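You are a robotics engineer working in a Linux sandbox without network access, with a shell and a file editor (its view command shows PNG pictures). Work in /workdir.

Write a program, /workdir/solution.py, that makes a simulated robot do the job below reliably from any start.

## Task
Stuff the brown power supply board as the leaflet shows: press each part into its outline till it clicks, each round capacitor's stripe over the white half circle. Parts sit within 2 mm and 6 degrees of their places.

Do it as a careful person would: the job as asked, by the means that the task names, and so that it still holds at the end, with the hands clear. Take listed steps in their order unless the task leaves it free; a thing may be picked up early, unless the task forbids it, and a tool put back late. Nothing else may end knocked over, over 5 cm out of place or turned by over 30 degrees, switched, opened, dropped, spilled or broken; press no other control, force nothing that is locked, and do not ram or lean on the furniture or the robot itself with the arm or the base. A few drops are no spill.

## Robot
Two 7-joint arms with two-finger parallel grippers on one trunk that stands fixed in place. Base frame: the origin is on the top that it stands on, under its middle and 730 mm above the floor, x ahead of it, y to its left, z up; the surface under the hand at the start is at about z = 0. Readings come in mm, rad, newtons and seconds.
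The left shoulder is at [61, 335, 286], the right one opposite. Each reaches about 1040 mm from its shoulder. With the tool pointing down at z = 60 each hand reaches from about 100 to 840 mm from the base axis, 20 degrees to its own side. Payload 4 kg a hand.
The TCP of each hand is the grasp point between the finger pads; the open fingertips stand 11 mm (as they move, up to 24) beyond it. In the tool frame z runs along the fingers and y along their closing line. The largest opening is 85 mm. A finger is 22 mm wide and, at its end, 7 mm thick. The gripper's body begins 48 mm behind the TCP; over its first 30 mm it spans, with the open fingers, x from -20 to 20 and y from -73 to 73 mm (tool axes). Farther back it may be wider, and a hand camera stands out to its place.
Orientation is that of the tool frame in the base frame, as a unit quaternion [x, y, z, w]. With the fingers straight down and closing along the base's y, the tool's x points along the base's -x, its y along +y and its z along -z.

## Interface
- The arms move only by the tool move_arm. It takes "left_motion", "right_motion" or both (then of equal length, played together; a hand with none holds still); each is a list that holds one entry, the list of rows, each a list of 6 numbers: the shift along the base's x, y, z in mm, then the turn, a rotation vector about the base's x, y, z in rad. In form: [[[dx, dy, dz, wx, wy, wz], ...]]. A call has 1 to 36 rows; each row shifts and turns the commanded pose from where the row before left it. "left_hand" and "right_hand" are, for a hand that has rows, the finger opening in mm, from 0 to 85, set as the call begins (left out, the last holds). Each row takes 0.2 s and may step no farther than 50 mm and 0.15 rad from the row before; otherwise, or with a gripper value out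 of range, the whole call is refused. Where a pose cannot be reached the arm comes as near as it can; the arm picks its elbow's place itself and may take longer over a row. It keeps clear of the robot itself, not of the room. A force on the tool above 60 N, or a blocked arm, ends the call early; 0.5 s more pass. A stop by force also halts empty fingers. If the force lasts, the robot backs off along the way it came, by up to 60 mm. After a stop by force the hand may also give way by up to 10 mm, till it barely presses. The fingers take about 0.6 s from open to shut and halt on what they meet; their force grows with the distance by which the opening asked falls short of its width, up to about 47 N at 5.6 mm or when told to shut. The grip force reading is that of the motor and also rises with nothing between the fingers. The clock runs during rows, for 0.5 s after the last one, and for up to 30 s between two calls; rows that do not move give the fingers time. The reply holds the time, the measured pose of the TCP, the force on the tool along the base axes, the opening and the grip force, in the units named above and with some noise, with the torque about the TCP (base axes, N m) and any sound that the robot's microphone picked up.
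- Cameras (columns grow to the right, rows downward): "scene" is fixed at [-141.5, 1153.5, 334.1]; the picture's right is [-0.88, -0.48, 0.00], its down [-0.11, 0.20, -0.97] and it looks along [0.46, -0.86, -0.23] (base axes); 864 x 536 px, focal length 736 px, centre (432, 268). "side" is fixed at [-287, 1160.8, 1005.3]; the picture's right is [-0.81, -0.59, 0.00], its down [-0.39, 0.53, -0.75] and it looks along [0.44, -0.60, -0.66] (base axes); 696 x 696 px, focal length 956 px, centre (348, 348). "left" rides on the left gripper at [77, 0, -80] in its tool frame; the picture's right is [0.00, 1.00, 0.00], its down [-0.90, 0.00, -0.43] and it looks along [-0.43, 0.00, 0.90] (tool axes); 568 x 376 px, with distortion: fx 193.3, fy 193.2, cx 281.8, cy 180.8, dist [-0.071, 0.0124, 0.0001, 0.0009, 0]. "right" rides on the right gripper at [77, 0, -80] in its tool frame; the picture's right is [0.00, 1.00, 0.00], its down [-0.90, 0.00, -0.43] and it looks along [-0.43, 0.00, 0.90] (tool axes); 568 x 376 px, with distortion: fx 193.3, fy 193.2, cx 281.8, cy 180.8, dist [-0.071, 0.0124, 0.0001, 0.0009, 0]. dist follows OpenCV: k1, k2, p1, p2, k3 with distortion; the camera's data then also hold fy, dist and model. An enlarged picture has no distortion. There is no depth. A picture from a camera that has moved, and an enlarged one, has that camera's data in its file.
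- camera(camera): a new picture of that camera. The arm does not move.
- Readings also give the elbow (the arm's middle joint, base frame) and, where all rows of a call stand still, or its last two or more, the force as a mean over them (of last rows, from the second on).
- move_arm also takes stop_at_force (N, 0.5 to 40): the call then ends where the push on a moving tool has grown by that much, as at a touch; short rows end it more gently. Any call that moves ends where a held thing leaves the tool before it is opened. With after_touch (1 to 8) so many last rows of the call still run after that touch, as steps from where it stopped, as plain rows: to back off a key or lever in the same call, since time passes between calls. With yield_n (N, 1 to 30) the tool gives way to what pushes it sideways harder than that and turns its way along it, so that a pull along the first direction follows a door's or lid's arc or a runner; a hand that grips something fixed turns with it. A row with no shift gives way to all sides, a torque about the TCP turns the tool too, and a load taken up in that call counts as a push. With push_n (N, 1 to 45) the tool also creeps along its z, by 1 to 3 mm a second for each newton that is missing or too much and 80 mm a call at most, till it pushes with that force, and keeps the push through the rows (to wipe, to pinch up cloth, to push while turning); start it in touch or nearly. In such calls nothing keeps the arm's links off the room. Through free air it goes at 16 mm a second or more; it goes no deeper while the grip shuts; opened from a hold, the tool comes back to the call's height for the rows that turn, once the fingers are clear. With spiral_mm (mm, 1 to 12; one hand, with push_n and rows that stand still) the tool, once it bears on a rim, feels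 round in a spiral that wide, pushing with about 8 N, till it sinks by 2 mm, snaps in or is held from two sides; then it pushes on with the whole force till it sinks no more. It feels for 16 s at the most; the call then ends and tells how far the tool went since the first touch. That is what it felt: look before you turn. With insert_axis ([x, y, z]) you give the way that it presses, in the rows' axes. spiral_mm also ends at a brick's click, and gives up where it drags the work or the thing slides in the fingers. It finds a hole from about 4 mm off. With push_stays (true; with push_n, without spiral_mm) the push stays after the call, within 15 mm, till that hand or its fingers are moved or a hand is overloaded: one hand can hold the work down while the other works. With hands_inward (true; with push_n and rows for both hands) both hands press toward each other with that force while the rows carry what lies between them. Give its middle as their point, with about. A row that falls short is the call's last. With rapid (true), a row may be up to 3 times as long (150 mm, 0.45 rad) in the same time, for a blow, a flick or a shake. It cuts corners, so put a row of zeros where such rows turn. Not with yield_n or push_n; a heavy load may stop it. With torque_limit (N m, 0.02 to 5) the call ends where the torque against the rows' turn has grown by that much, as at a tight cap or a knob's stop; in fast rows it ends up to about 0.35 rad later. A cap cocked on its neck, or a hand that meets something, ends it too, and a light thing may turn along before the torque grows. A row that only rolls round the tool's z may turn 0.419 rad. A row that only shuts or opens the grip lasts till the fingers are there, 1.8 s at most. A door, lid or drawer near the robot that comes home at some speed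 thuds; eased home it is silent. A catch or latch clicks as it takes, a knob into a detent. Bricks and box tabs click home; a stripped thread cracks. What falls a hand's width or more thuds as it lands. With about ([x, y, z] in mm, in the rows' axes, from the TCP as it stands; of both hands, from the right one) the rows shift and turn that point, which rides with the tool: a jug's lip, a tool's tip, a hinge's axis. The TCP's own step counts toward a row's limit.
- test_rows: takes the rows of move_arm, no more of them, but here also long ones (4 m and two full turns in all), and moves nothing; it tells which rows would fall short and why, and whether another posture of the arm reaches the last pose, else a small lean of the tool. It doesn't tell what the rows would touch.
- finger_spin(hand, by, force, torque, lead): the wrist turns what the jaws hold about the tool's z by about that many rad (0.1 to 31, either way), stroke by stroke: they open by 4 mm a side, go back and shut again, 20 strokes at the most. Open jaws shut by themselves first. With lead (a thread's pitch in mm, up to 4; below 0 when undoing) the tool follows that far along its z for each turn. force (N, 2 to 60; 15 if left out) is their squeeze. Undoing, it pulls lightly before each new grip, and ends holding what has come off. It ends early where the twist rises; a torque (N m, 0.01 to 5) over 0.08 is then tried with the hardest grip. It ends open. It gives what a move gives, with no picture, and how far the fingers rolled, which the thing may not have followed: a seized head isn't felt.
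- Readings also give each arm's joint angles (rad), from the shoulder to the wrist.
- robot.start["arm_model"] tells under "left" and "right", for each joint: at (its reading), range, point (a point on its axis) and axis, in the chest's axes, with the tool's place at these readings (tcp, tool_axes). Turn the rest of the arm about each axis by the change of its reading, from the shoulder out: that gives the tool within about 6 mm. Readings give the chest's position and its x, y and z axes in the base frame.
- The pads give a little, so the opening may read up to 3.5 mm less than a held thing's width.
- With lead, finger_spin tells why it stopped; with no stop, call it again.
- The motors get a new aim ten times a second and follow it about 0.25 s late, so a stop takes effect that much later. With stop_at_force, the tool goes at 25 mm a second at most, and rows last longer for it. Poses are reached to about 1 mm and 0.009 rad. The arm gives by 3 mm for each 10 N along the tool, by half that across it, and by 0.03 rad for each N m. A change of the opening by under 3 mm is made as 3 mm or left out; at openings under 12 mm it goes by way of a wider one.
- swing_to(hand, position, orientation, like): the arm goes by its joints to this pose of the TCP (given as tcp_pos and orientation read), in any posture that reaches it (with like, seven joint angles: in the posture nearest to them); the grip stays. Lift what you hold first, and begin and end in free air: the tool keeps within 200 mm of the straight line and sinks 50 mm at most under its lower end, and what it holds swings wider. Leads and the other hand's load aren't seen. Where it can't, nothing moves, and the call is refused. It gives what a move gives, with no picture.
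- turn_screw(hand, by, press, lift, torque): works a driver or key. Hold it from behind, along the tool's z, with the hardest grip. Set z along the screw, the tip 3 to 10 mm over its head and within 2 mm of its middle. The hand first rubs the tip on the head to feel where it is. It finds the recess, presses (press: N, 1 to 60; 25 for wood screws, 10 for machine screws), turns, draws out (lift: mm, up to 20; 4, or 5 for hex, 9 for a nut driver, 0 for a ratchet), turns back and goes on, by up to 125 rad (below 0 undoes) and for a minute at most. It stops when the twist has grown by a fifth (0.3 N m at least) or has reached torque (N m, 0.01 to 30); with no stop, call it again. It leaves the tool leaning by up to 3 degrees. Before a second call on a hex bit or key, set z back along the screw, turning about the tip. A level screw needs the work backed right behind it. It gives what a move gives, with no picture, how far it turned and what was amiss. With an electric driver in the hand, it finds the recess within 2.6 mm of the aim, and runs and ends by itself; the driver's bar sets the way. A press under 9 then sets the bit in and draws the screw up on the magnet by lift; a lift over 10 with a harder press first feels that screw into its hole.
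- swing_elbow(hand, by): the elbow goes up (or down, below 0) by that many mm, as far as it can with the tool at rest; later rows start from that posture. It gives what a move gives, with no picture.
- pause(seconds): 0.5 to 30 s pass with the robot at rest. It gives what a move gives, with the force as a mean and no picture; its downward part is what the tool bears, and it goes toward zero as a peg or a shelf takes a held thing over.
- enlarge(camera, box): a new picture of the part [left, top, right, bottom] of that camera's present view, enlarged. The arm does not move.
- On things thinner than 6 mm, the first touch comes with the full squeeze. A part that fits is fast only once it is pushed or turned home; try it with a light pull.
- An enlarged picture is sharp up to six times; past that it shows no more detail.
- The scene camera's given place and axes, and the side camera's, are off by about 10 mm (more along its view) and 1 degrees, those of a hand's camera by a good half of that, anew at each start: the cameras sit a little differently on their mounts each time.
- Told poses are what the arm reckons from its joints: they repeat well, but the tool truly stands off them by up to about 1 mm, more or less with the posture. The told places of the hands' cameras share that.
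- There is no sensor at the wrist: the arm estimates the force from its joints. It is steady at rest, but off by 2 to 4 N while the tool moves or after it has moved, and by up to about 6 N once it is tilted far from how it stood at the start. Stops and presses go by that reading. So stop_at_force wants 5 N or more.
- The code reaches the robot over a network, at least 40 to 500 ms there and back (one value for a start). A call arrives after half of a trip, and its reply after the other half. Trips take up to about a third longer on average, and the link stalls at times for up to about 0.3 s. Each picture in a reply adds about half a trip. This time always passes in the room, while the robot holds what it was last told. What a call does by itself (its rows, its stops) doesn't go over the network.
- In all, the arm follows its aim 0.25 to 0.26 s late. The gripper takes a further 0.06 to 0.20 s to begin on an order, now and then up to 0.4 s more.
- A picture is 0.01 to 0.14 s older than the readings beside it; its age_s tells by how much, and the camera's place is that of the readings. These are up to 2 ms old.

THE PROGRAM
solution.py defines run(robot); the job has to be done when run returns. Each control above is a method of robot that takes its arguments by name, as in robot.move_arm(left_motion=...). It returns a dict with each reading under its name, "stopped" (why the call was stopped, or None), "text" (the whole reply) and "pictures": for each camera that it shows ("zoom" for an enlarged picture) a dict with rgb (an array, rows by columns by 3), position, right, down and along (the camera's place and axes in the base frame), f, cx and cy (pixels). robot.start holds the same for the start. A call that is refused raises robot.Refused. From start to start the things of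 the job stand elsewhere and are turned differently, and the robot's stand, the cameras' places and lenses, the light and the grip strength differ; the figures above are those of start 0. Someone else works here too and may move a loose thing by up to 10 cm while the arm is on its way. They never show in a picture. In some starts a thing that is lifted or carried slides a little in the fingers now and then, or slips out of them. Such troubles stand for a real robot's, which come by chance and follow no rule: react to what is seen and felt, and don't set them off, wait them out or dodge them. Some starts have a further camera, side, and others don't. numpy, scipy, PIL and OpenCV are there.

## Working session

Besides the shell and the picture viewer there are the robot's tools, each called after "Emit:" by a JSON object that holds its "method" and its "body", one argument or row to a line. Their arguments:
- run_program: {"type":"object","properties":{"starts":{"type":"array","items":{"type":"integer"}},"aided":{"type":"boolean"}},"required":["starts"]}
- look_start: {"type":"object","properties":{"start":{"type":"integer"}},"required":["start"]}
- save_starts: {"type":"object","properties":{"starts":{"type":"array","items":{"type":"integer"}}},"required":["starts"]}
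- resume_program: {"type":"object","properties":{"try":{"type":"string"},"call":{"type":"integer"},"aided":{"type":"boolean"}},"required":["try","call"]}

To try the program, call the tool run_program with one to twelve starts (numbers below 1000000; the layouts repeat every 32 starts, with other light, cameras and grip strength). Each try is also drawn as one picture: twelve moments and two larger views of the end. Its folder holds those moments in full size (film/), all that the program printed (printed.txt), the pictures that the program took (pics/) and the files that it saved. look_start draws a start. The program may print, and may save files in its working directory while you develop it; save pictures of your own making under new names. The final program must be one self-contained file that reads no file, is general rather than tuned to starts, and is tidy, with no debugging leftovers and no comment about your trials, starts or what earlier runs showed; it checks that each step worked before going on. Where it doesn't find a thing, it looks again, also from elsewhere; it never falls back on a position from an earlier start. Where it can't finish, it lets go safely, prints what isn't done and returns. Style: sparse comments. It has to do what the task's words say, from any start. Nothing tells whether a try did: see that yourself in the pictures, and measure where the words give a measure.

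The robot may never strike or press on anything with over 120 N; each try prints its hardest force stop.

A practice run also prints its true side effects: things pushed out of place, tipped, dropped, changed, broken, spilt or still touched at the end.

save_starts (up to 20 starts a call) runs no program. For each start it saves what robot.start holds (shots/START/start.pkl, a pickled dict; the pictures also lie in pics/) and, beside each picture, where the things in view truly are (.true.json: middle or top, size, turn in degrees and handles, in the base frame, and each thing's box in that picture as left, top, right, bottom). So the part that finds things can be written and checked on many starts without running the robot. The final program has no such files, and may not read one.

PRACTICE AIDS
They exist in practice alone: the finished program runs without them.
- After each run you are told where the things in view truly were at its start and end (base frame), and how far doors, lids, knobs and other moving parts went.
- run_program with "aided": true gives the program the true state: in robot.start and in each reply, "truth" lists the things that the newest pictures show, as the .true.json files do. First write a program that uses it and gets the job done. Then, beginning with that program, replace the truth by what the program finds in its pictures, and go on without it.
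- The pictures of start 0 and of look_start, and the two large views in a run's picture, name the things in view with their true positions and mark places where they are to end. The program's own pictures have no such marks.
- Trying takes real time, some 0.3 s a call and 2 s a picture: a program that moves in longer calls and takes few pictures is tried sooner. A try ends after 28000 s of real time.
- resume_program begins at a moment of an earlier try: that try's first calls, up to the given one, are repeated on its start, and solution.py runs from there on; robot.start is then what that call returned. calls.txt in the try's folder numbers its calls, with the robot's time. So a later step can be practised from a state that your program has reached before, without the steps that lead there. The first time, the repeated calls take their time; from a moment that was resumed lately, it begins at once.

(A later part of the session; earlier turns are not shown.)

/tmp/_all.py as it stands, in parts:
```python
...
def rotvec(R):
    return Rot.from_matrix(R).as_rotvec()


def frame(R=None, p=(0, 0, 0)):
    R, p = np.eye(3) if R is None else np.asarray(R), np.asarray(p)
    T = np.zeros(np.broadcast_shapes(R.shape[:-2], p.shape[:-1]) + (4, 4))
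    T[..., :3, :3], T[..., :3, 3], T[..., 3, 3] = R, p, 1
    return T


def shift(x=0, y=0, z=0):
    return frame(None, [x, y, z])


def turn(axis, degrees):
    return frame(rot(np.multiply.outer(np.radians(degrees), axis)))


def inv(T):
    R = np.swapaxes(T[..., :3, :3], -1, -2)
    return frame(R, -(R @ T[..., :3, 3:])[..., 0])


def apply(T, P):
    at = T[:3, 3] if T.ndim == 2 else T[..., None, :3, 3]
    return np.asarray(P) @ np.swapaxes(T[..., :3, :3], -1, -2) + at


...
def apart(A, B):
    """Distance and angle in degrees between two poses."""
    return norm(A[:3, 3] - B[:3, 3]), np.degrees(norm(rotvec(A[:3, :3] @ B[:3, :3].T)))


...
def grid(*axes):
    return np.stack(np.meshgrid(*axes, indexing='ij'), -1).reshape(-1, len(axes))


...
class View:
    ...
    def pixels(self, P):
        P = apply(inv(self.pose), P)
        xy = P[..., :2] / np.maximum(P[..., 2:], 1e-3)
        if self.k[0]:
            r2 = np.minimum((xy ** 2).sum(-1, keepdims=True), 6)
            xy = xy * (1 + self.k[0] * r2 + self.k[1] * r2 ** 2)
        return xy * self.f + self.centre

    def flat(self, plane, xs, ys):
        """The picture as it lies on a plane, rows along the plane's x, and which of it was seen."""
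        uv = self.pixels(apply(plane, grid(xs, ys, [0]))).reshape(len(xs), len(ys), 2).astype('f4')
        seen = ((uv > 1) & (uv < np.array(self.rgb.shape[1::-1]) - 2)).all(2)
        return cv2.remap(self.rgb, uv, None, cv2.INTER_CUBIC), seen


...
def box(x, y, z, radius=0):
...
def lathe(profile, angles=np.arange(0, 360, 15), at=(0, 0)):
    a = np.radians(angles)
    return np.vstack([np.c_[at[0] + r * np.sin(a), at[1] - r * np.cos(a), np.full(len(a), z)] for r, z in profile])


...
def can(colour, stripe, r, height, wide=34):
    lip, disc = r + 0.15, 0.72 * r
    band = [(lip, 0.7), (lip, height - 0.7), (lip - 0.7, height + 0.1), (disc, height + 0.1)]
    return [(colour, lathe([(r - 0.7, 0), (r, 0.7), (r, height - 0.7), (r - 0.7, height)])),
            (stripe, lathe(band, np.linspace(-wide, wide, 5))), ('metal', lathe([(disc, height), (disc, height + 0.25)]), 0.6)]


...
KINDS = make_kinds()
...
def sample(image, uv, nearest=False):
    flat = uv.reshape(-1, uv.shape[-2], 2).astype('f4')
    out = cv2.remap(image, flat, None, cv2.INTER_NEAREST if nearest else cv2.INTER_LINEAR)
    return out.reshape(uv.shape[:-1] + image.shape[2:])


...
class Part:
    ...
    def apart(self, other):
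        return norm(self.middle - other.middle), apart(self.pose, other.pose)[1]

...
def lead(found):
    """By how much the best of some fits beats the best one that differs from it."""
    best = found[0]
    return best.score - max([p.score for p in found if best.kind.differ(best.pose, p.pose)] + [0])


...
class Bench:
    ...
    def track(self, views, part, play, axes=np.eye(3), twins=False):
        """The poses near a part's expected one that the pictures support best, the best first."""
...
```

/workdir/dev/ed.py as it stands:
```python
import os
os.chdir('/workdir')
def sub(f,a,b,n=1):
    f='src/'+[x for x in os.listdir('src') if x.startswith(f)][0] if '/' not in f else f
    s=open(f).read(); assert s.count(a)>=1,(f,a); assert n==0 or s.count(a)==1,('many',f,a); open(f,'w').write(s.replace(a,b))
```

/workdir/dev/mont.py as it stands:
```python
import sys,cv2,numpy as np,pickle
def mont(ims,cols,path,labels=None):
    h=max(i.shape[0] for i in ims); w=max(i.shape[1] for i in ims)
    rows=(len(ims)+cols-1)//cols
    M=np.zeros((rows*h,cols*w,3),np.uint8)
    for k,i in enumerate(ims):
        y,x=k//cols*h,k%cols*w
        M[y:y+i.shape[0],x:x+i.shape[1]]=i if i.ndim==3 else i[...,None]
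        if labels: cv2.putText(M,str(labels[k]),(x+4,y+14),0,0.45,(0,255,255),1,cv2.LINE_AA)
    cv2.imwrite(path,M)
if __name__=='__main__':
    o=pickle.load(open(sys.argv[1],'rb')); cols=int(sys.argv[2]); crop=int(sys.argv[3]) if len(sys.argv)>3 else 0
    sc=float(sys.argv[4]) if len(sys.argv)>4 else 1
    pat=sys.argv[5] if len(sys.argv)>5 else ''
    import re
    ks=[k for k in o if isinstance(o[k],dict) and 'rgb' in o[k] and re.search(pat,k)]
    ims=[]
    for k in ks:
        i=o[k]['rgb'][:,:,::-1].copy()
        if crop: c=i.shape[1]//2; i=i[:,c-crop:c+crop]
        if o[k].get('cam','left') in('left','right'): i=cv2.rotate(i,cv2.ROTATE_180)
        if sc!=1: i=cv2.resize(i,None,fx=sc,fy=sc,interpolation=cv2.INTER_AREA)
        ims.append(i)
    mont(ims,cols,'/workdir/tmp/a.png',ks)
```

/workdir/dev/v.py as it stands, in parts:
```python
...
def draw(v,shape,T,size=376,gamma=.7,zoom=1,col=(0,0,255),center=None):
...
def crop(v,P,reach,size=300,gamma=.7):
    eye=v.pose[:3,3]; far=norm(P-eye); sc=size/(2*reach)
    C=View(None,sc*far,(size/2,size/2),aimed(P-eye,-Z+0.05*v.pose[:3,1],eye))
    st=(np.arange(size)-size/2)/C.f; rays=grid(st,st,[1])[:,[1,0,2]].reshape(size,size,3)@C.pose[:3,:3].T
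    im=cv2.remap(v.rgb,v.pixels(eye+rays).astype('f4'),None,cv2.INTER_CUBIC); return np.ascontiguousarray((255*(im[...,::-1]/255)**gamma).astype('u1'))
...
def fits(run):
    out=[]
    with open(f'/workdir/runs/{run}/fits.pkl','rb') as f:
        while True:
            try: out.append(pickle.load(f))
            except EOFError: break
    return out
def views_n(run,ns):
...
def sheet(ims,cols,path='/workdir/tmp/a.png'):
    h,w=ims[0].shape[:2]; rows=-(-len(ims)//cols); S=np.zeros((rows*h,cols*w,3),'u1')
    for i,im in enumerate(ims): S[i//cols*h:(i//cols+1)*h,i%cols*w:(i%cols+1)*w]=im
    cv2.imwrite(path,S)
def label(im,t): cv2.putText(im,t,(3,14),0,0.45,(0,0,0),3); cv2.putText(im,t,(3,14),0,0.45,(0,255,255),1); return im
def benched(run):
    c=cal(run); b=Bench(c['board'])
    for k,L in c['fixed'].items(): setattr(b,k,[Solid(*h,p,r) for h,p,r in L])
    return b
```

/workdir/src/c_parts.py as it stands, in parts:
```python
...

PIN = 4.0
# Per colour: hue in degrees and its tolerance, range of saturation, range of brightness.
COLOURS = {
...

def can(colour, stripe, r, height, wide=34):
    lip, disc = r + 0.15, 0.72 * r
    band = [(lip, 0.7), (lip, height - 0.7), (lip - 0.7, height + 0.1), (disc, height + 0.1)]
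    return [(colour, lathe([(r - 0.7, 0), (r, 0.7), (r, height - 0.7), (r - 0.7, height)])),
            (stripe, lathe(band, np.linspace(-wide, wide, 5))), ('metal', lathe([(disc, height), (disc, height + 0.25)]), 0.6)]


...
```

View /workdir/tmp/a.png

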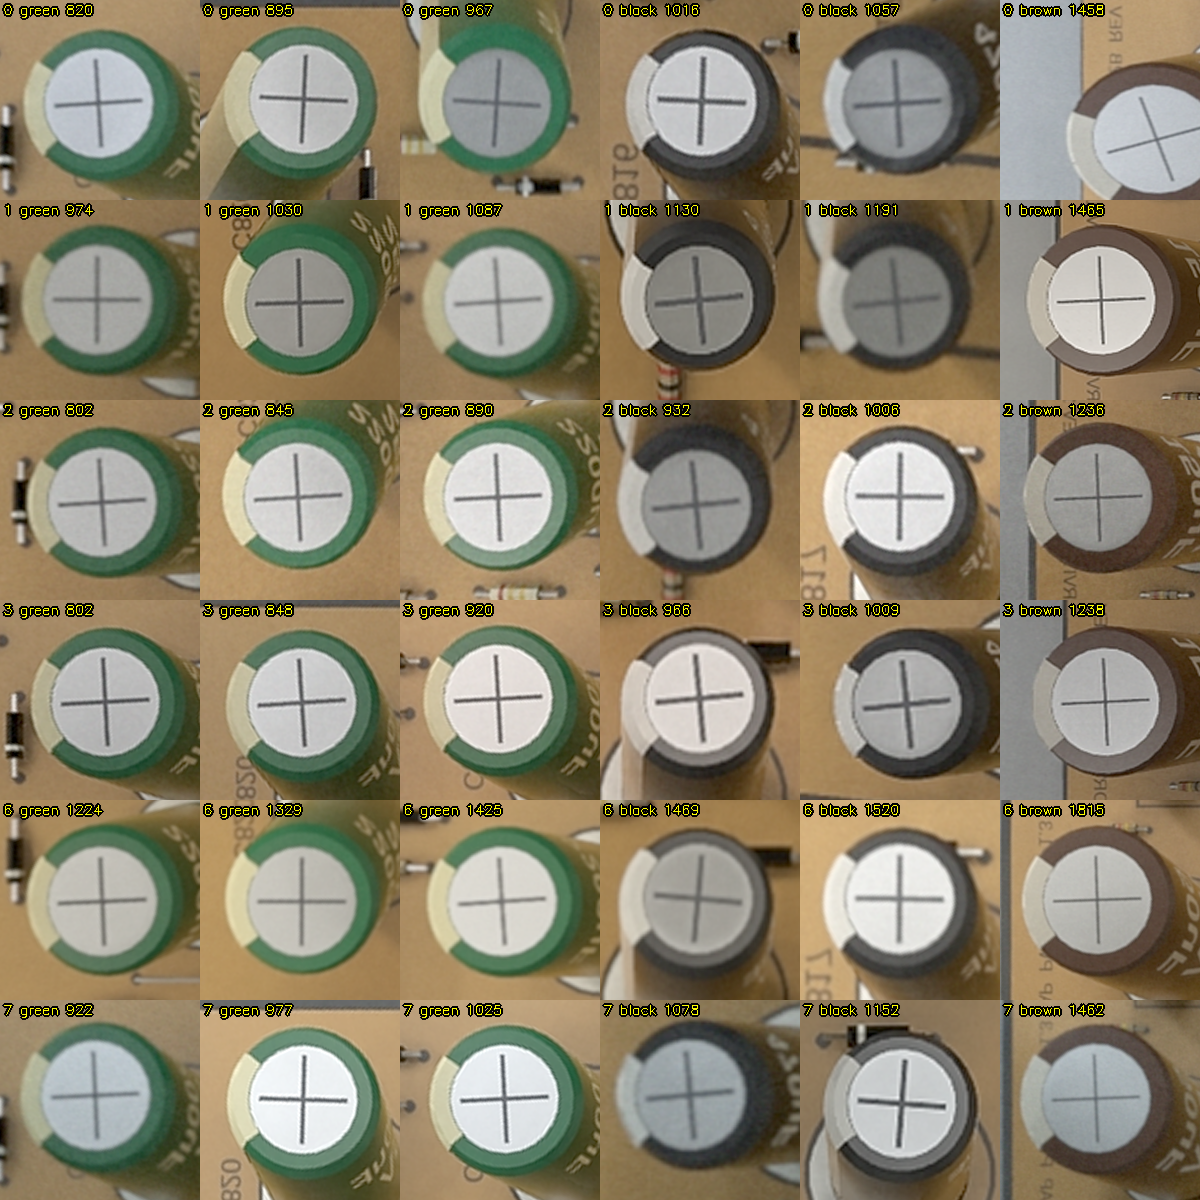

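```bash
cd /workdir && cat > tmp/x.py <<'E'
exec(open('/workdir/dev/v.py').read())
from scipy.optimize import minimize
def cross_fit(v,T,k):
    plane=T@shift(z=k.high[2]); r=k.high[0]
    t=np.r_[np.linspace(-.42,-.08,12),np.linspace(.08,.42,12)]*r
    P=np.vstack([np.c_[t,0*t,0*t],np.c_[0*t,t,0*t]])
    g=cv2.GaussianBlur(v.rgb.mean(2).astype('f4'),(0,0),0.7)
    def f(q): return sample(g,v.pixels(apply(plane@shift(q[0],q[1])@turn(Z,q[2]),P))[None]).mean()
    G=grid(np.arange(-1.5,1.6,.15),np.arange(-1.5,1.6,.15),np.arange(-9,10,1.5))
    Ts=plane@frame(None,G*[1,1,0])@turn(Z,G[:,2])
    val=sample(g,v.pixels(apply(Ts,P))).mean(1); q=G[val.argmin()]
    for sc in (1,.4,.15):
        G=q+grid(*[np.linspace(-1,1,7)]*3)*[.15,.15,1.5]*sc
        Ts=plane@frame(None,G*[1,1,0])@turn(Z,G[:,2]); q=G[sample(g,v.pixels(apply(Ts,P))).mean(1).argmin()]
    return q,plane@shift(q[0],q[1])@turn(Z,q[2])
if __name__=='__main__':
  acc={}
  for s in [0,1,2,3,6,7]:
    run='022_start%d'%s
    F=[f for f in fits(run) if f[0]=='seated' and f[2] in('green','black','brown')]
    V=views_n(run,[n for f in F for n,_ in f[5]])
    for f in F:
        if f[4]<0.5: continue
        v=V[f[5][0][0]]; k=KINDS[f[2]]
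        q,plane=cross_fit(v,f[3],k)
        tot=np.degrees(rotvec((inv(f[6])@plane)[:3,:3]))[2]
        print(s,f[2],f[1],'score %.2f'%f[4],q,'yaw %.1f'%tot)
        xs=np.linspace(-1.2,1.2,400)*k.high[0]
        im,_=v.flat(plane,xs,xs); acc.setdefault(f[2],[]).append(im)
  ims=[]
  for key,L in acc.items():
    m=np.mean(L,0).astype('f4'); r=KINDS[key].high[0]
    a=np.radians(np.arange(-60,60,.5))
    for rho in (.76,.8,.85,.9):
        uv=np.c_[-np.cos(a),np.sin(a)]*rho/1.2*199.5+199.5
        p=sample(m.mean(2),uv[None])[0]; d=np.gradient(p)
        print(key,rho,np.degrees(a[d.argmax()]),np.degrees(a[d.argmin()]))
    g=m.mean(2); print(key,r,'across',g[140,185:215].round(),'mm/px',2.4*r/399); print('along',g[100:130,199].round(), (199.5-100)*2.4*r/399)
    ims.append(np.ascontiguousarray((255*(m[...,::-1]/255)**.7).astype('u1')))
  sheet(ims,3)
E
export OMP_NUM_THREADS=1 OPENBLAS_NUM_THREADS=1; python3 tmp/x.py
```

```text
0 green 820 score 0.77 [-0.05  0.07 -3.9 ] yaw -3.8
0 green 895 score 0.78 [-0.06 -0.03  3.  ] yaw 2.8
0 green 967 score 0.57 [0.05 0.05 3.62] yaw 3.5
0 black 1016 score 0.78 [-0.06  0.06  2.42] yaw 2.3
0 black 1057 score 0.52 [ 0.01  0.13 -3.75] yaw -3.7
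0 brown 1503 score 0.90 [-0.03  0.12 -1.3 ] yaw -1.0
1 green 974 score 0.63 [-0.01  0.08  0.07] yaw 0.1
1 green 1030 score 0.79 [ 0.04  0.11 -1.55] yaw -1.4
1 green 1087 score 0.69 [-0.04  0.08 -3.65] yaw -3.6
1 black 1130 score 0.83 [ 0.06  0.02 -5.62] yaw -5.7
1 black 1191 score 0.76 [ 0.04  0.03 -6.15] yaw -6.2
1 brown 1465 score 0.88 [-0.04  0.14 -2.8 ] yaw -2.5
2 green 802 score 0.55 [-0.02  0.12 -4.  ] yaw -4.0
2 green 845 score 0.74 [ 0.06  0.09 -3.5 ] yaw -3.4
2 green 890 score 0.73 [ 0.02  0.07 -2.62] yaw -2.5
2 black 932 score 0.63 [ 0.04  0.08 -5.28] yaw -5.2
2 black 1006 score 0.77 [-0.05  0.08  0.92] yaw 0.9
2 brown 1236 score 0.78 [-0.03  0.18 -2.5 ] yaw -2.3
3 green 802 score 0.80 [-0.04  0.1  -3.08] yaw -3.0
3 green 848 score 0.84 [-0.06  0.05 -4.08] yaw -4.0
3 green 920 score 0.84 [-0.07  0.09 -3.17] yaw -3.1
3 black 966 score 0.65 [-0.06  0.02 -5.33] yaw -5.4
3 black 1009 score 0.65 [ 0.01  0.15 -5.95] yaw -6.0
3 brown 1238 score 0.75 [-0.    0.15 -2.35] yaw -2.5
6 green 1224 score 0.56 [ 0.01  0.08 -2.55] yaw -2.5
6 green 1329 score 0.73 [0.07 0.08 0.02] yaw 0.0
6 green 1425 score 0.63 [-0.    0.09 -3.85] yaw -3.8
6 black 1469 score 0.78 [-0.05  0.06  5.2 ] yaw 5.1
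6 black 1520 score 0.76 [-0.05  0.07  0.65] yaw 0.6
6 brown 1815 score 1.01 [-0.06  0.16 -1.88] yaw -1.9
7 green 922 score 0.69 [-0.02  0.06 -2.85] yaw -2.8
7 green 977 score 0.86 [-0.05  0.03  1.65] yaw 1.5
7 green 1025 score 0.86 [-0.03  0.1  -2.92] yaw -2.8
7 black 1152 score 0.98 [-0.04 -0.    3.72] yaw 3.7
7 brown 1462 score 0.92 [-0.05  0.11 -2.12] yaw -2.1
green 0.76 -38.0 38.5
green 0.8 -38.0 38.5
green 0.85 -38.0 38.5
green 0.9 -38.0 38.5
green 8.0 across [176. 177. 178. 179. 181. 181. 179. 172. 160. 144. 125. 107.  91.  80.  73.  73.  80.  91. 106. 124. 142. 158. 170. 176. 179. 179. 179. 177. 176. 175.] mm/px 0.048120300751879695
along [171. 160. 147. 131. 115. 101.  89.  80.  75.  73.  72.  72.  72.  73.  73.  74.  74.  73.  73.  72.  72.  73.  73.  73.  73.  73.  73.  73.  72.  72.] 4.78796992481203
black 0.76 -38.0 38.5
black 0.8 -38.0 38.5
black 0.85 -38.0 38.5
black 0.9 -38.5 38.5
black 6.25 across [161. 161. 162. 161. 159. 153. 145. 133. 120. 107.  94.  81.  72.  66.  63.  63.  68.  75.  84.  95. 108. 121. 133. 143. 151. 157. 160. 161. 160. 158.] mm/px 0.03759398496240601
along [145. 136. 126. 114. 102.  91.  81.  72.  66.  62.  60.  59.  59.  60.  61.  61.  62.  62.  63.  63.  63.  63.  63.  63.  63.  63.  63.  63.  63.  63.] 3.7406015037593985
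brown 0.76 -38.0 38.0
brown 0.8 -38.0 38.0
brown 0.85 -38.0 38.0
brown 0.9 -38.0 38.0
brown 12.5 across [161. 160. 161. 162. 164. 167. 169. 169. 166. 158. 143. 124. 103.  85.  75.  76.  88. 104. 124. 142. 155. 165. 169. 169. 165. 161. 160. 159. 160. 160.] mm/px 0.07518796992481203
along [164. 160. 152. 138. 118. 100.  86.  77.  75.  76.  79.  80.  80.  80.  80.  80.  79.  79.  78.  78.  78.  78.  78.  78.  78.  78.  77.  77.  78.  78.] 7.481203007518797
```

View /workdir/tmp/a.png

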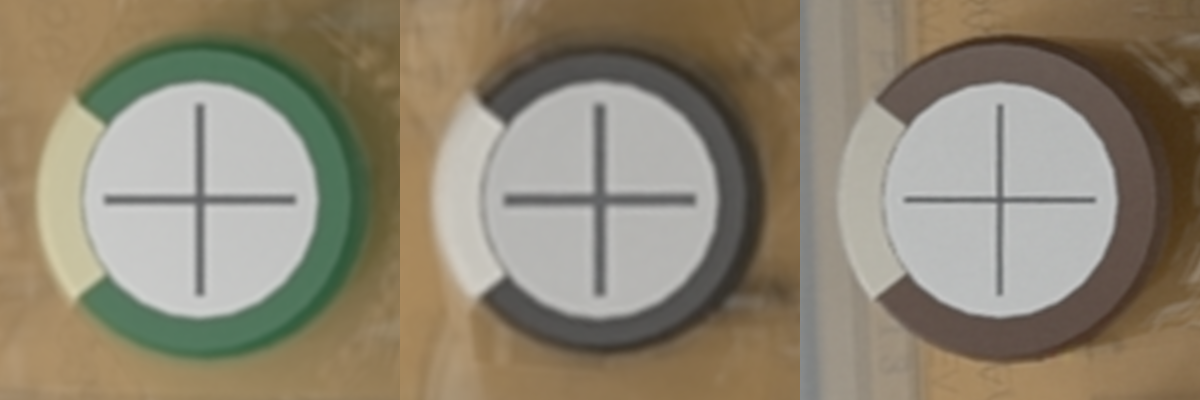

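```bash
cd /workdir && cp tmp/x.py dev/cross.py && python3 - <<'E'
exec(open('/workdir/dev/ed.py').read())
sub('c_parts','''def can(colour, stripe, r, height, wide=34):
    lip, disc = r + 0.15, 0.72 * r
    band = [(lip, 0.7), (lip, height - 0.7), (lip - 0.7, height + 0.1), (disc, height + 0.1)]
    return [(colour, lathe([(r - 0.7, 0), (r, 0.7), (r, height - 0.7), (r - 0.7, height)])),
            (stripe, lathe(band, np.linspace(-wide, wide, 5))), ('metal', lathe([(disc, height), (disc, height + 0.25)]), 0.6)]
''','''def can(colour, stripe, r, height):
    lip, disc, vent, top = r + 0.15, 0.72 * r, 0.58 * r, (height + 0.25, height + 0.3)
    band = [(lip, 0.7), (lip, height - 0.7), (lip - 0.7, height + 0.1), (disc, height + 0.1)]
    return [(colour, lathe([(r - 0.7, 0), (r, 0.7), (r, height - 0.7), (r - 0.7, height)])),
            (stripe, lathe(band, np.linspace(-38, 38, 5))), ('metal', lathe([(disc, height), (disc, top[0])]), 0.6),
            ('any', box(vent, 0.25, top), 1.2), ('any', box(0.25, vent, top), 1.2)]
''')
E
cat > tmp/y.py <<'E'
import sys
src=open('/workdir/dev/cross.py').read().split("if __name__")[0]; exec(src)
rows=[]
for s in [0,1,2,3,6,7]:
    run='022_start%d'%s; b=benched(run)
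    F=[f for f in fits(run) if f[0]=='giver' and f[2] in('green','black','brown')]
    V=views_n(run,[n for f in F for n,_ in f[5]])
    for f in F:
        k=KINDS[f[2]]; vs=[V[n] for n,_ in f[5]]
        for v,(n,sl) in zip(vs,f[5]): v.slack=sl
        found=b.track(vs,Part(k,f[6]),(2.5,2.5,2.5,4,4,4),twins=True); best=found[0]
        q0,_=cross_fit(vs[-1],shift(*-best.offset)@f[3],k); q,_=cross_fit(vs[-1],shift(*-best.offset)@best.pose,k)
        print(s,f[2],f[1],len(vs),'old %.2f roll %.1f | new %.2f lead %.2f roll %.1f'%(f[4],q0[2],best.score,lead(found),q[2]),q[:2],'change %.1f'%apart(best.pose,f[3])[1],flush=True)
E
export OMP_NUM_THREADS=1 OPENBLAS_NUM_THREADS=1; time python3 tmp/y.py
```

```text
0 green 804 2 old 0.56 roll -5.0 | new 0.65 lead 0.24 roll -1.1 [-0.05  0.07] change 3.9
0 green 851 2 old 0.48 roll -5.2 | new 0.53 lead 0.11 roll -0.8 [-0.08 -0.05] change 4.5
0 green 941 2 old 0.55 roll 5.2 | new 0.68 lead 0.23 roll -0.2 [0.09 0.01] change 5.5
0 black 996 2 old 0.86 roll -4.6 | new 0.79 lead 0.09 roll -2.6 [-0.08  0.03] change 2.1
0 black 1046 2 old 0.96 roll -4.8 | new 0.95 lead 0.19 roll -4.2 [0.06 0.18] change 0.5
0 brown 1413 2 old 0.88 roll -5.0 | new 0.99 lead 0.36 roll -1.9 [-0.    0.18] change 3.2
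1 green 918 2 old 0.45 roll -4.7 | new 0.53 lead 0.28 roll -1.4 [-0.03  0.11] change 3.3
1 green 1004 2 old 0.34 roll -4.8 | new 0.46 lead 0.10 roll -1.3 [0.07 0.06] change 3.6
1 green 1063 2 old 0.42 roll 4.9 | new 0.56 lead 0.25 roll 0.8 [-0.02  0.02] change 4.2
1 black 1118 2 old 0.95 roll -5.3 | new 0.96 lead 0.12 roll -3.1 [0.1  0.01] change 2.2
1 black 1161 2 old 1.00 roll 11.3 | new 0.94 lead 0.05 roll -9.6 [-0.01  0.03] change 29.9
1 brown 1451 2 old 0.89 roll -7.0 | new 1.00 lead 0.32 roll -3.2 [-0.02  0.21] change 3.5
2 green 775 2 old 0.36 roll -5.0 | new 0.46 lead 0.18 roll -1.5 [0.01 0.08] change 3.6
2 green 834 2 old 0.77 roll -4.4 | new 0.82 lead 0.12 roll -1.0 [0.07 0.04] change 3.3
2 green 876 2 old 0.70 roll -5.4 | new 0.73 lead 0.15 roll -2.2 [0.03 0.06] change 3.3
2 black 919 2 old 0.91 roll -5.4 | new 0.94 lead 0.13 roll -2.8 [0.07 0.02] change 2.5
2 black 989 2 old 0.86 roll -5.7 | new 0.83 lead 0.09 roll -3.1 [-0.09  0.08] change 2.5
2 brown 1219 2 old 0.76 roll -4.5 | new 0.90 lead 0.20 roll -0.2 [-0.02  0.08] change 4.2
3 green 783 2 old 0.57 roll 0.0 | new 0.67 lead 0.18 roll -0.1 [-0.04  0.12] change 0.1
3 green 833 2 old 0.60 roll -5.0 | new 0.68 lead 0.20 roll -2.4 [-0.12  0.03] change 2.4
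3 green 891 2 old 0.60 roll -3.9 | new 0.66 lead 0.31 roll -0.3 [-0.05  0.08] change 3.6
3 black 952 2 old 0.92 roll -6.2 | new 0.94 lead 0.08 roll -3.9 [-0.08  0.02] change 2.3
3 black 997 2 old 1.03 roll -5.3 | new 1.03 lead 0.39 roll -3.6 [0.02 0.18] change 1.7
3 brown 1223 2 old 0.78 roll -5.0 | new 0.90 lead 0.41 roll -1.2 [0.04 0.15] change 3.6
6 green 1194 2 old 0.44 roll -5.6 | new 0.56 lead 0.19 roll -1.7 [0.02 0.01] change 3.9
6 green 1270 2 old 0.45 roll -5.8 | new 0.56 lead 0.13 roll -2.0 [0.05 0.05] change 3.7
6 green 1393 2 old 0.37 roll -4.4 | new 0.45 lead 0.14 roll -1.3 [-0.01  0.04] change 3.0
6 black 1455 2 old 0.89 roll 7.0 | new 0.94 lead 0.05 roll 2.4 [-0.09  0.01] change 4.8
6 black 1499 2 old 0.87 roll 11.3 | new 0.81 lead 0.04 roll -2.6 [-0.08  0.02] change 151.5
6 brown 1801 2 old 1.06 roll -4.8 | new 1.14 lead 0.24 roll -1.1 [-0.02  0.05] change 3.7
7 green 908 2 old 0.52 roll -5.4 | new 0.61 lead 0.26 roll -1.5 [-0.05  0.04] change 3.7
7 green 954 2 old 0.56 roll -5.1 | new 0.62 lead 0.13 roll -1.0 [-0.07  0.03] change 3.9
7 green 1012 2 old 0.68 roll -5.0 | new 0.72 lead 0.29 roll -1.3 [-0.03  0.11] change 3.6
7 black 1069 2 old 0.93 roll -7.2 | new 0.92 lead 0.29 roll -4.7 [-0.01  0.14] change 2.4
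7 black 1138 2 old 0.88 roll 4.9 | new 0.90 lead 0.16 roll 2.9 [-0.04  0.02] change 2.1
7 brown 1451 2 old 0.69 roll -4.2 | new 0.76 lead 0.20 roll -1.0 [-0.08  0.11] change 3.2
real	0m21.546s
user	0m20.205s
sys	0m1.423s
```

```bash
cd /workdir && cat > tmp/y.py <<'E'
import sys
src=open('/workdir/dev/cross.py').read().split("if __name__")[0]; exec(src)
ims=[]
for s,ns in [(0,[1046]),(1,[1161]),(6,[1499]),(7,[1069]),(3,[833]),(1,[1451])]:
    run='022_start%d'%s; b=benched(run)
    F=[f for f in fits(run) if f[1] in ns]
    V=views_n(run,[n for f in F for n,_ in f[5]])
    for f in F:
        k=KINDS[f[2]]; vs=[V[n] for n,_ in f[5]]
        for v,(n,sl) in zip(vs,f[5]): v.slack=sl
        found=b.track(vs,Part(k,f[6]),(2.5,2.5,2.5,4,4,4),twins=True); best=found[0]
        for v in vs:
            T=shift(*-best.offset)@best.pose if v is vs[-1] else best.pose
            ims+=[crop(v,apply(T,k.middle),k.reach+3,330),label(draw(v,k,T,330,zoom=(2*k.reach+10)/(2*k.reach+6)),'%d %d %.2f'%(s,f[1],best.score))]
sheet(ims,4)
E
export OMP_NUM_THREADS=1 OPENBLAS_NUM_THREADS=1; time python3 tmp/y.py
```

```text
real	0m4.062s
user	0m3.584s
sys	0m0.503s
```

View /workdir/tmp/a.png

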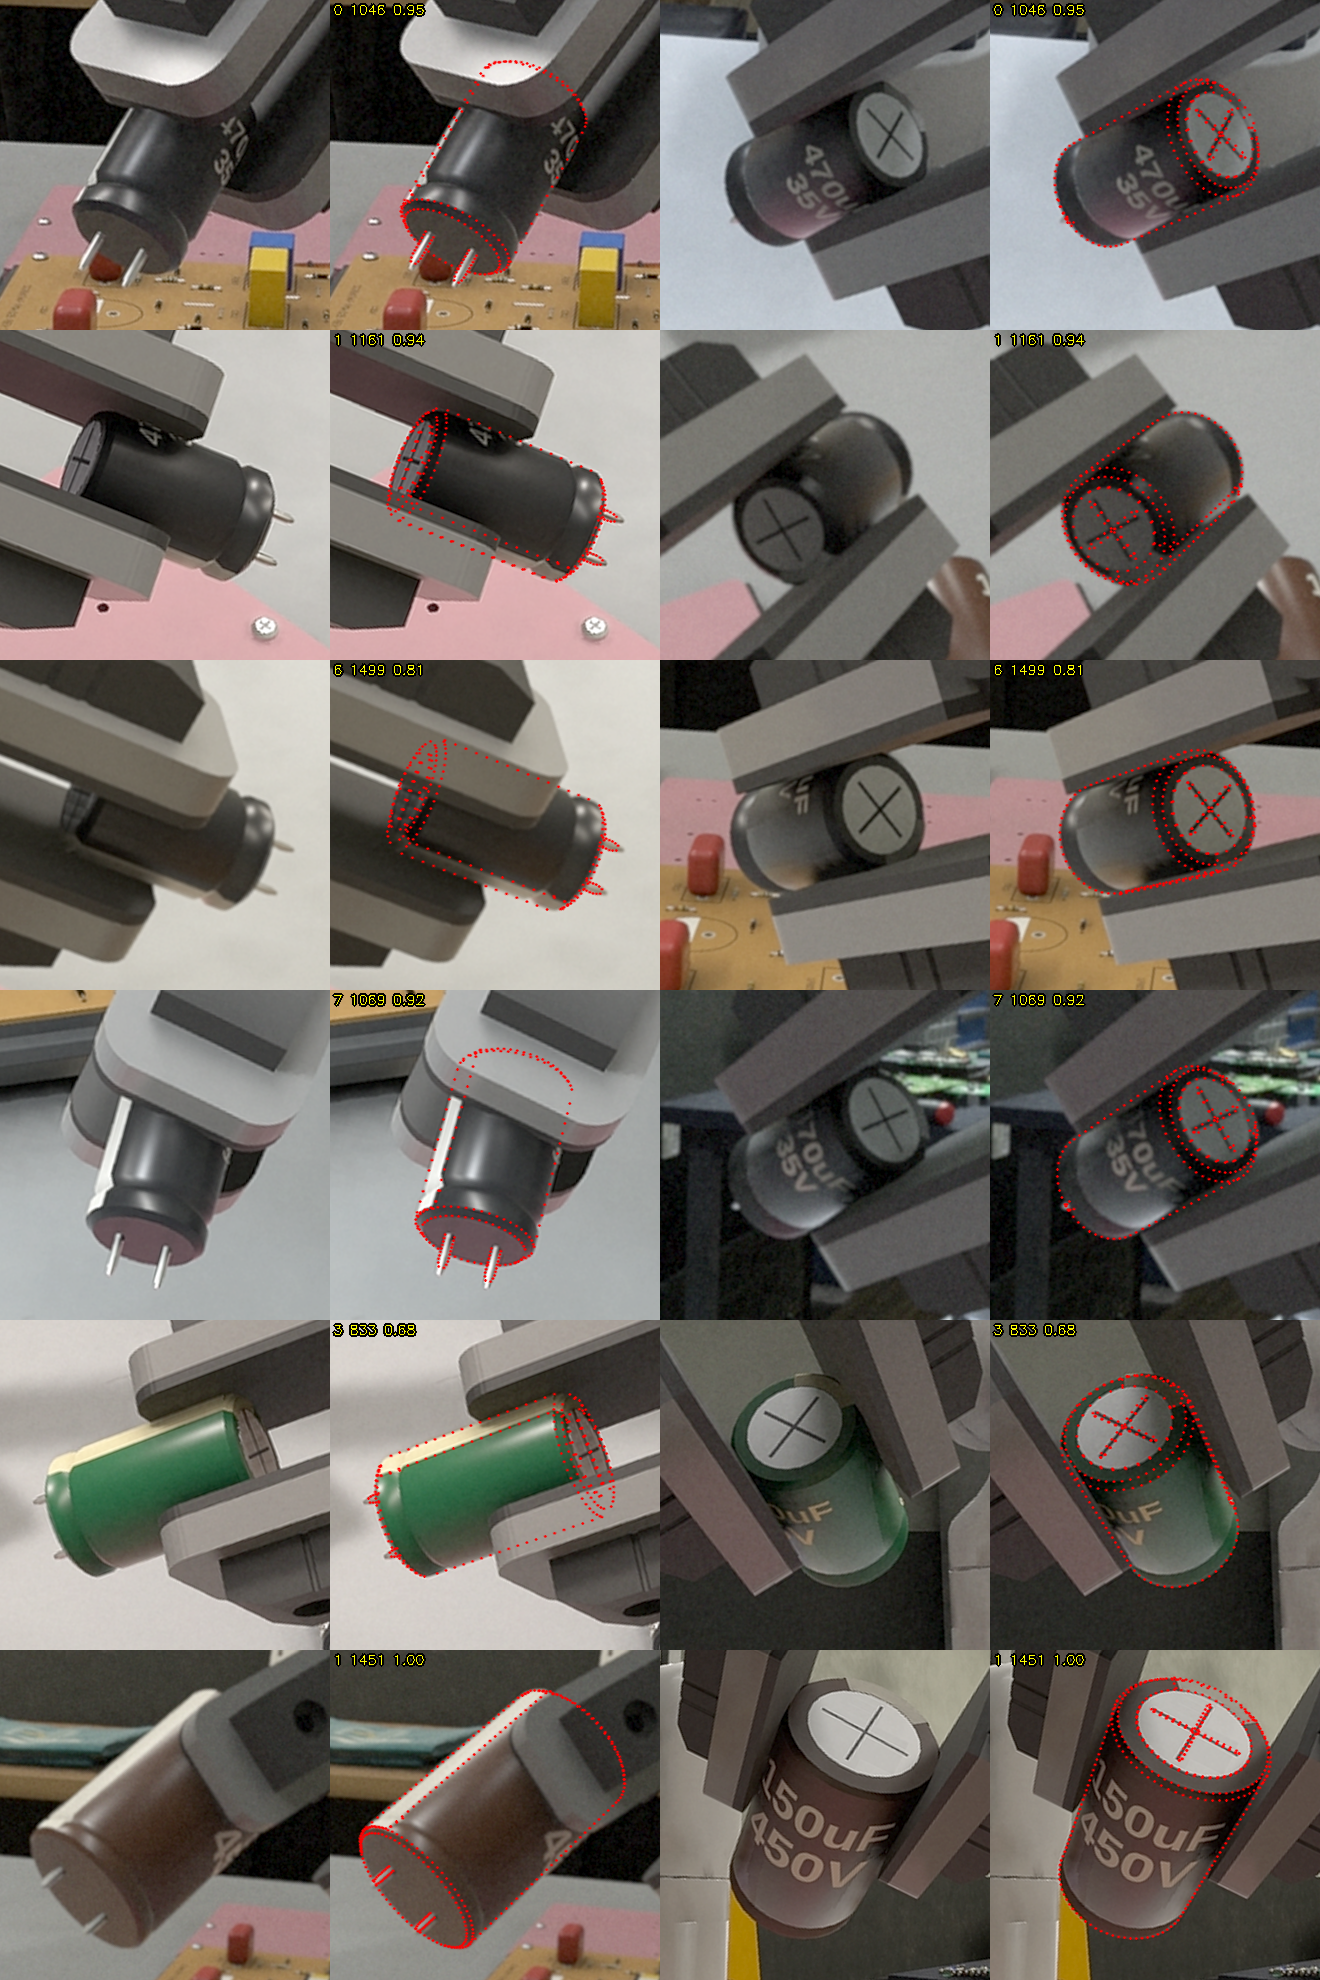

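```bash
cd /workdir && python3 - <<'E'
exec(open('/workdir/dev/ed.py').read())
sub('c_parts','''(stripe, lathe(band, np.linspace(-38, 38, 5)))''','''(stripe, lathe(band, np.linspace(-1, 1, 5) * (STRIPE + 18 / r)))''')
sub('c_parts','PIN = 4.0\n','PIN, STRIPE = 4.0, 38\n')
s=open('src/c_zfit.py').read()
s+='''

def top_turn(view, kind, T):
    """How far a round capacitor's top shows it turned from a pose, in degrees, and how plainly; 1 and more is plain.
    The vent's cross gives the angle, and the ends of the stripe on the rim give the quarter."""
    r, top = kind.high[0], T @ shift(z=kind.high[2])
    image = np.log(cv2.GaussianBlur(view.rgb.min(2).astype('f4'), (0, 0), 0.7) + 8)

    def shade(tries, P):
        return sample(image, view.pixels(apply(top @ frame(None, tries * [1, 1, 0]) @ turn(Z, tries[:, 2]), P)))

    arm = grid(np.linspace(0.14, 0.48, 5) * r, [-0.65, 0, 0.65], [0])
    cross = apply(turn(Z, [0, 90, 180, 270]), arm).reshape(-1, 3)
    tries = grid(np.linspace(-1.2, 1.2, 11), np.linspace(-1.2, 1.2, 11), np.arange(-45, 45, 4))
    for step in (0.5, 0.2, 0.08, 0):
        lines = shade(tries, cross).reshape(len(tries), -1, 3)
        depth = (np.minimum(lines[..., 0], lines[..., 2]) - lines[..., 1]).mean(1)
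        best = tries[depth.argmax()]
        tries = best + step * grid(*[range(-2, 3)] * 3) * [0.24, 0.24, 4]
    rim = lathe([(share * r, -0.15) for share in (0.77, 0.82, 0.87)], np.add.outer([-STRIPE, STRIPE], [-9, -6, 6, 9]).ravel())
    ends = shade(best + np.outer([0, 90, 180, -90], Z), rim).reshape(4, 3, 2, 2, 2).mean((1, 4))
    ends = np.minimum(np.diff(ends)[..., 0] * [1, -1], 0.6)
    ends = ends.min(1) + ends.mean(1)
    return (best[2] + 90 * ends.argmax() + 180) % 360 - 180, min(depth.max() / 0.1, np.diff(np.sort(ends))[-1] / 0.15), depth.max(), np.sort(ends)
'''
open('src/c_zfit.py','w').write(s)
E
cat > tmp/y.py <<'E'
import sys
src=open('/workdir/dev/cross.py').read().split("if __name__")[0]; exec(src)
for s in [0,1,2,3,6,7]:
    run='022_start%d'%s
    F=[f for f in fits(run) if f[0] in('load','seated') and f[2] in('green','black','brown')]
    V=views_n(run,[n for f in F for n,_ in f[5]]); out=[]
    for f in F:
        k=KINDS[f[2]]; v=V[f[5][-1][0]]; t=time.time()
        a,c,d,e=top_turn(v,k,f[6]); t=time.time()-t
        q0,pl=cross_fit(v,f[3],k); tot=np.degrees(rotvec((inv(f[6])@pl)[:3,:3]))[2]
        out.append('%s %s %d: %.1f (%.1f) c%.1f d%.2f e%.2f/%.2f'%(f[0][0],f[2][:2],f[1],a,tot,c,d,e[-1],e[-2]))
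    print(s,t); print('\n'.join(' | '.join(out[i:i+3]) for i in range(0,len(out),3)))
E
export OMP_NUM_THREADS=1 OPENBLAS_NUM_THREADS=1; time python3 tmp/y.py
```

```text
0 0.01422119140625
l gr 810: -5.0 (-4.9) c2.5 d0.59 e0.60/0.23 | s gr 820: -3.5 (-3.8) c4.5 d0.45 e1.20/0.04 | l gr 861: -2.5 (-2.5) c5.5 d0.76 e1.19/0.36
l gr 873: 3.8 (3.9) c6.6 d0.66 e1.20/0.17 | l gr 885: 3.8 (3.8) c6.5 d0.65 e1.12/0.11 | s gr 895: 2.5 (2.8) c6.0 d0.60 e1.20/-0.01
l gr 958: 4.5 (4.8) c3.6 d0.60 e0.85/0.31 | s gr 967: 3.3 (3.6) c3.7 d0.37 e1.20/0.25 | l bl 1006: -2.5 (-2.5) c3.5 d0.79 e0.47/-0.05
s bl 1016: 2.4 (2.5) c7.0 d0.70 e1.20/-0.01 | l bl 1048: -4.7 (-4.5) c4.6 d0.60 e0.64/-0.06 | s bl 1057: -3.3 (-3.8) c3.9 d0.39 e1.20/-0.01
l br 1415: -9.3 (-9.4) c4.0 d0.40 e0.87/0.01 | l br 1429: 47.5 (-11.3) c3.8 d0.38 e1.20/-0.04 | l br 1443: -13.0 (-11.3) c2.2 d0.23 e0.57/0.24
s br 1458: -98.7 (6.8) c0.2 d0.02 e0.21/-0.03 | l br 1494: -0.7 (-0.7) c4.1 d0.41 e1.20/0.23 | s br 1503: -1.0 (-1.1) c3.6 d0.36 e1.20/0.12
1 0.014272212982177734
l gr 938: -9.0 (-8.8) c4.5 d0.45 e1.16/0.08 | l gr 964: -0.2 (-0.1) c4.5 d0.45 e1.20/-0.07 | s gr 974: 0.2 (0.0) c3.5 d0.35 e1.20/0.03
l gr 1023: -3.5 (-3.4) c7.0 d0.89 e1.13/0.08 | s gr 1030: -1.3 (-1.4) c5.2 d0.52 e1.20/-0.02 | l gr 1077: -4.1 (-3.6) c4.5 d0.45 e0.65/-0.12
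s gr 1087: -3.8 (-3.7) c3.5 d0.35 e1.20/-0.04 | l bl 1120: -5.5 (-5.2) c6.6 d1.10 e1.17/0.18 | s bl 1130: -5.5 (-5.8) c4.4 d0.44 e1.20/0.04
l bl 1165: 20.5 (11.3) c0.5 d0.52 e0.34/0.25 | l bl 1178: -10.1 (-10.0) c2.9 d0.52 e0.69/0.25 | s bl 1191: -5.8 (-6.2) c2.4 d0.24 e1.20/-0.10
l br 1453: -7.0 (-6.8) c5.5 d0.67 e0.81/-0.01 | s br 1465: -2.5 (-2.4) c6.4 d0.64 e1.20/0.10
2 0.013609886169433594
l gr 793: -3.3 (-3.0) c6.0 d0.60 e1.11/0.12 | s gr 802: -3.8 (-4.1) c4.7 d0.47 e1.20/-0.01 | l gr 838: -4.2 (-4.1) c6.4 d0.64 e1.06/0.03
s gr 845: -3.8 (-3.3) c5.0 d0.50 e1.20/0.03 | l gr 880: 174.5 (-5.6) c0.5 d0.75 e0.00/-0.07 | s gr 890: -2.7 (-2.5) c5.6 d0.56 e0.89/0.02
l bl 923: -5.5 (-5.2) c3.5 d0.72 e0.80/0.27 | s bl 932: -5.0 (-5.3) c4.0 d0.40 e1.20/0.07 | l bl 993: -5.5 (-5.2) c4.1 d0.70 e0.61/0.00
s bl 1006: 0.5 (1.0) c5.8 d0.58 e1.20/-0.00 | l br 1226: -6.2 (-6.2) c4.9 d0.63 e1.20/0.47 | s br 1236: -2.2 (-2.1) c4.4 d0.44 e1.20/0.05
3 0.0135498046875
l gr 792: -3.3 (-3.1) c4.1 d0.84 e0.78/0.17 | s gr 802: -3.0 (-3.0) c6.5 d0.65 e1.20/-0.02 | l gr 841: -4.5 (-4.6) c5.1 d0.79 e0.78/0.02
s gr 848: -3.5 (-4.0) c6.5 d0.65 e1.20/-0.05 | l gr 910: 176.2 (-3.8) c0.9 d0.86 e0.25/0.12 | s gr 920: -3.3 (-3.2) c6.6 d0.66 e1.12/0.01
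l bl 956: -5.9 (-5.8) c0.5 d0.98 e0.07/-0.01 | s bl 966: -5.5 (-5.5) c7.0 d0.70 e1.20/0.02 | l bl 999: -5.5 (-5.6) c6.3 d0.83 e0.87/-0.08
s bl 1009: -5.5 (-6.0) c6.0 d0.60 e1.20/0.06 | l br 1225: -5.0 (-5.4) c5.0 d0.60 e0.81/0.06 | s br 1238: -2.7 (-2.6) c5.4 d0.54 e1.05/0.10
6 0.014052629470825195
l gr 1209: -164.5 (11.3) c0.2 d0.56 e0.06/0.03 | s gr 1224: -2.7 (-2.4) c4.3 d0.43 e1.15/-0.03 | l gr 1290: -3.5 (-3.5) c4.7 d0.47 e0.95/0.12
l gr 1320: 0.2 (0.3) c4.7 d0.47 e0.84/0.03 | s gr 1329: 0.2 (0.1) c3.8 d0.38 e1.20/-0.02 | l gr 1412: -11.3 (-11.0) c5.2 d0.52 e1.14/0.02
s gr 1425: -4.1 (-3.9) c4.1 d0.41 e1.20/-0.02 | l bl 1457: 99.3 (9.6) c0.8 d0.65 e0.19/0.07 | s bl 1469: 5.0 (5.3) c3.9 d0.39 e1.20/0.04
l bl 1508: -3.0 (-2.8) c3.3 d0.57 e0.53/0.04 | s bl 1520: 0.7 (0.6) c5.0 d0.50 e1.20/-0.03 | l br 1805: -4.2 (-4.0) c4.8 d0.48 e1.20/0.10
s br 1815: -1.8 (-1.9) c3.7 d0.37 e1.20/0.04
7 0.012445211410522461
l gr 915: -4.5 (-4.6) c1.9 d0.48 e0.51/0.22 | s gr 922: -2.5 (-2.8) c3.7 d0.37 e1.20/-0.02 | l gr 967: -0.5 (-0.6) c5.8 d0.77 e0.88/0.02
s gr 977: 1.8 (1.6) c6.9 d0.69 e1.20/0.01 | l gr 1015: 175.0 (-5.2) c0.3 d0.90 e0.24/0.20 | s gr 1025: -2.7 (-2.8) c6.9 d0.69 e1.20/0.04
l bl 1071: -7.3 (-7.2) c2.8 d0.48 e0.37/-0.05 | s bl 1078: -5.0 (-5.4) c3.9 d0.39 e1.20/-0.10 | l bl 1142: 5.3 (5.3) c2.1 d1.06 e0.72/0.41
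s bl 1152: 4.5 (3.9) c7.9 d0.80 e1.20/0.02 | l br 1453: -3.9 (-4.3) c3.6 d0.36 e1.20/0.01 | s br 1462: -2.2 (-2.0) c2.9 d0.29 e1.20/0.08
real	0m3.959s
user	0m3.546s
sys	0m0.416s
```

```bash
cd /workdir && cat > tmp/y.py <<'E'
exec(open('/workdir/dev/v.py').read())
ims=[]
for s,ns in [(1,[1165]),(2,[880]),(3,[910,956]),(6,[1209,1457]),(7,[1015,1142,915]),(0,[1443,1429,1415])]:
    run='022_start%d'%s
    F=[f for f in fits(run) if f[1] in ns]
    V=views_n(run,[n for f in F for n,_ in f[5]]); out=[]
    for f in F:
        k=KINDS[f[2]]; v=V[f[5][-1][0]]
        xs=np.linspace(-1.5,1.5,280)*k.high[0]
        im,_=v.flat(f[6]@shift(z=k.high[2]),-xs,xs)
        ims.append(label(np.ascontiguousarray((255*(im[...,::-1]/255)**.7).astype('u1')),'%d %d'%(s,f[1])))
sheet(ims,4)
E
export OMP_NUM_THREADS=1 OPENBLAS_NUM_THREADS=1; time python3 tmp/y.py
```

```text
real	0m1.036s
user	0m0.821s
sys	0m0.207s
```

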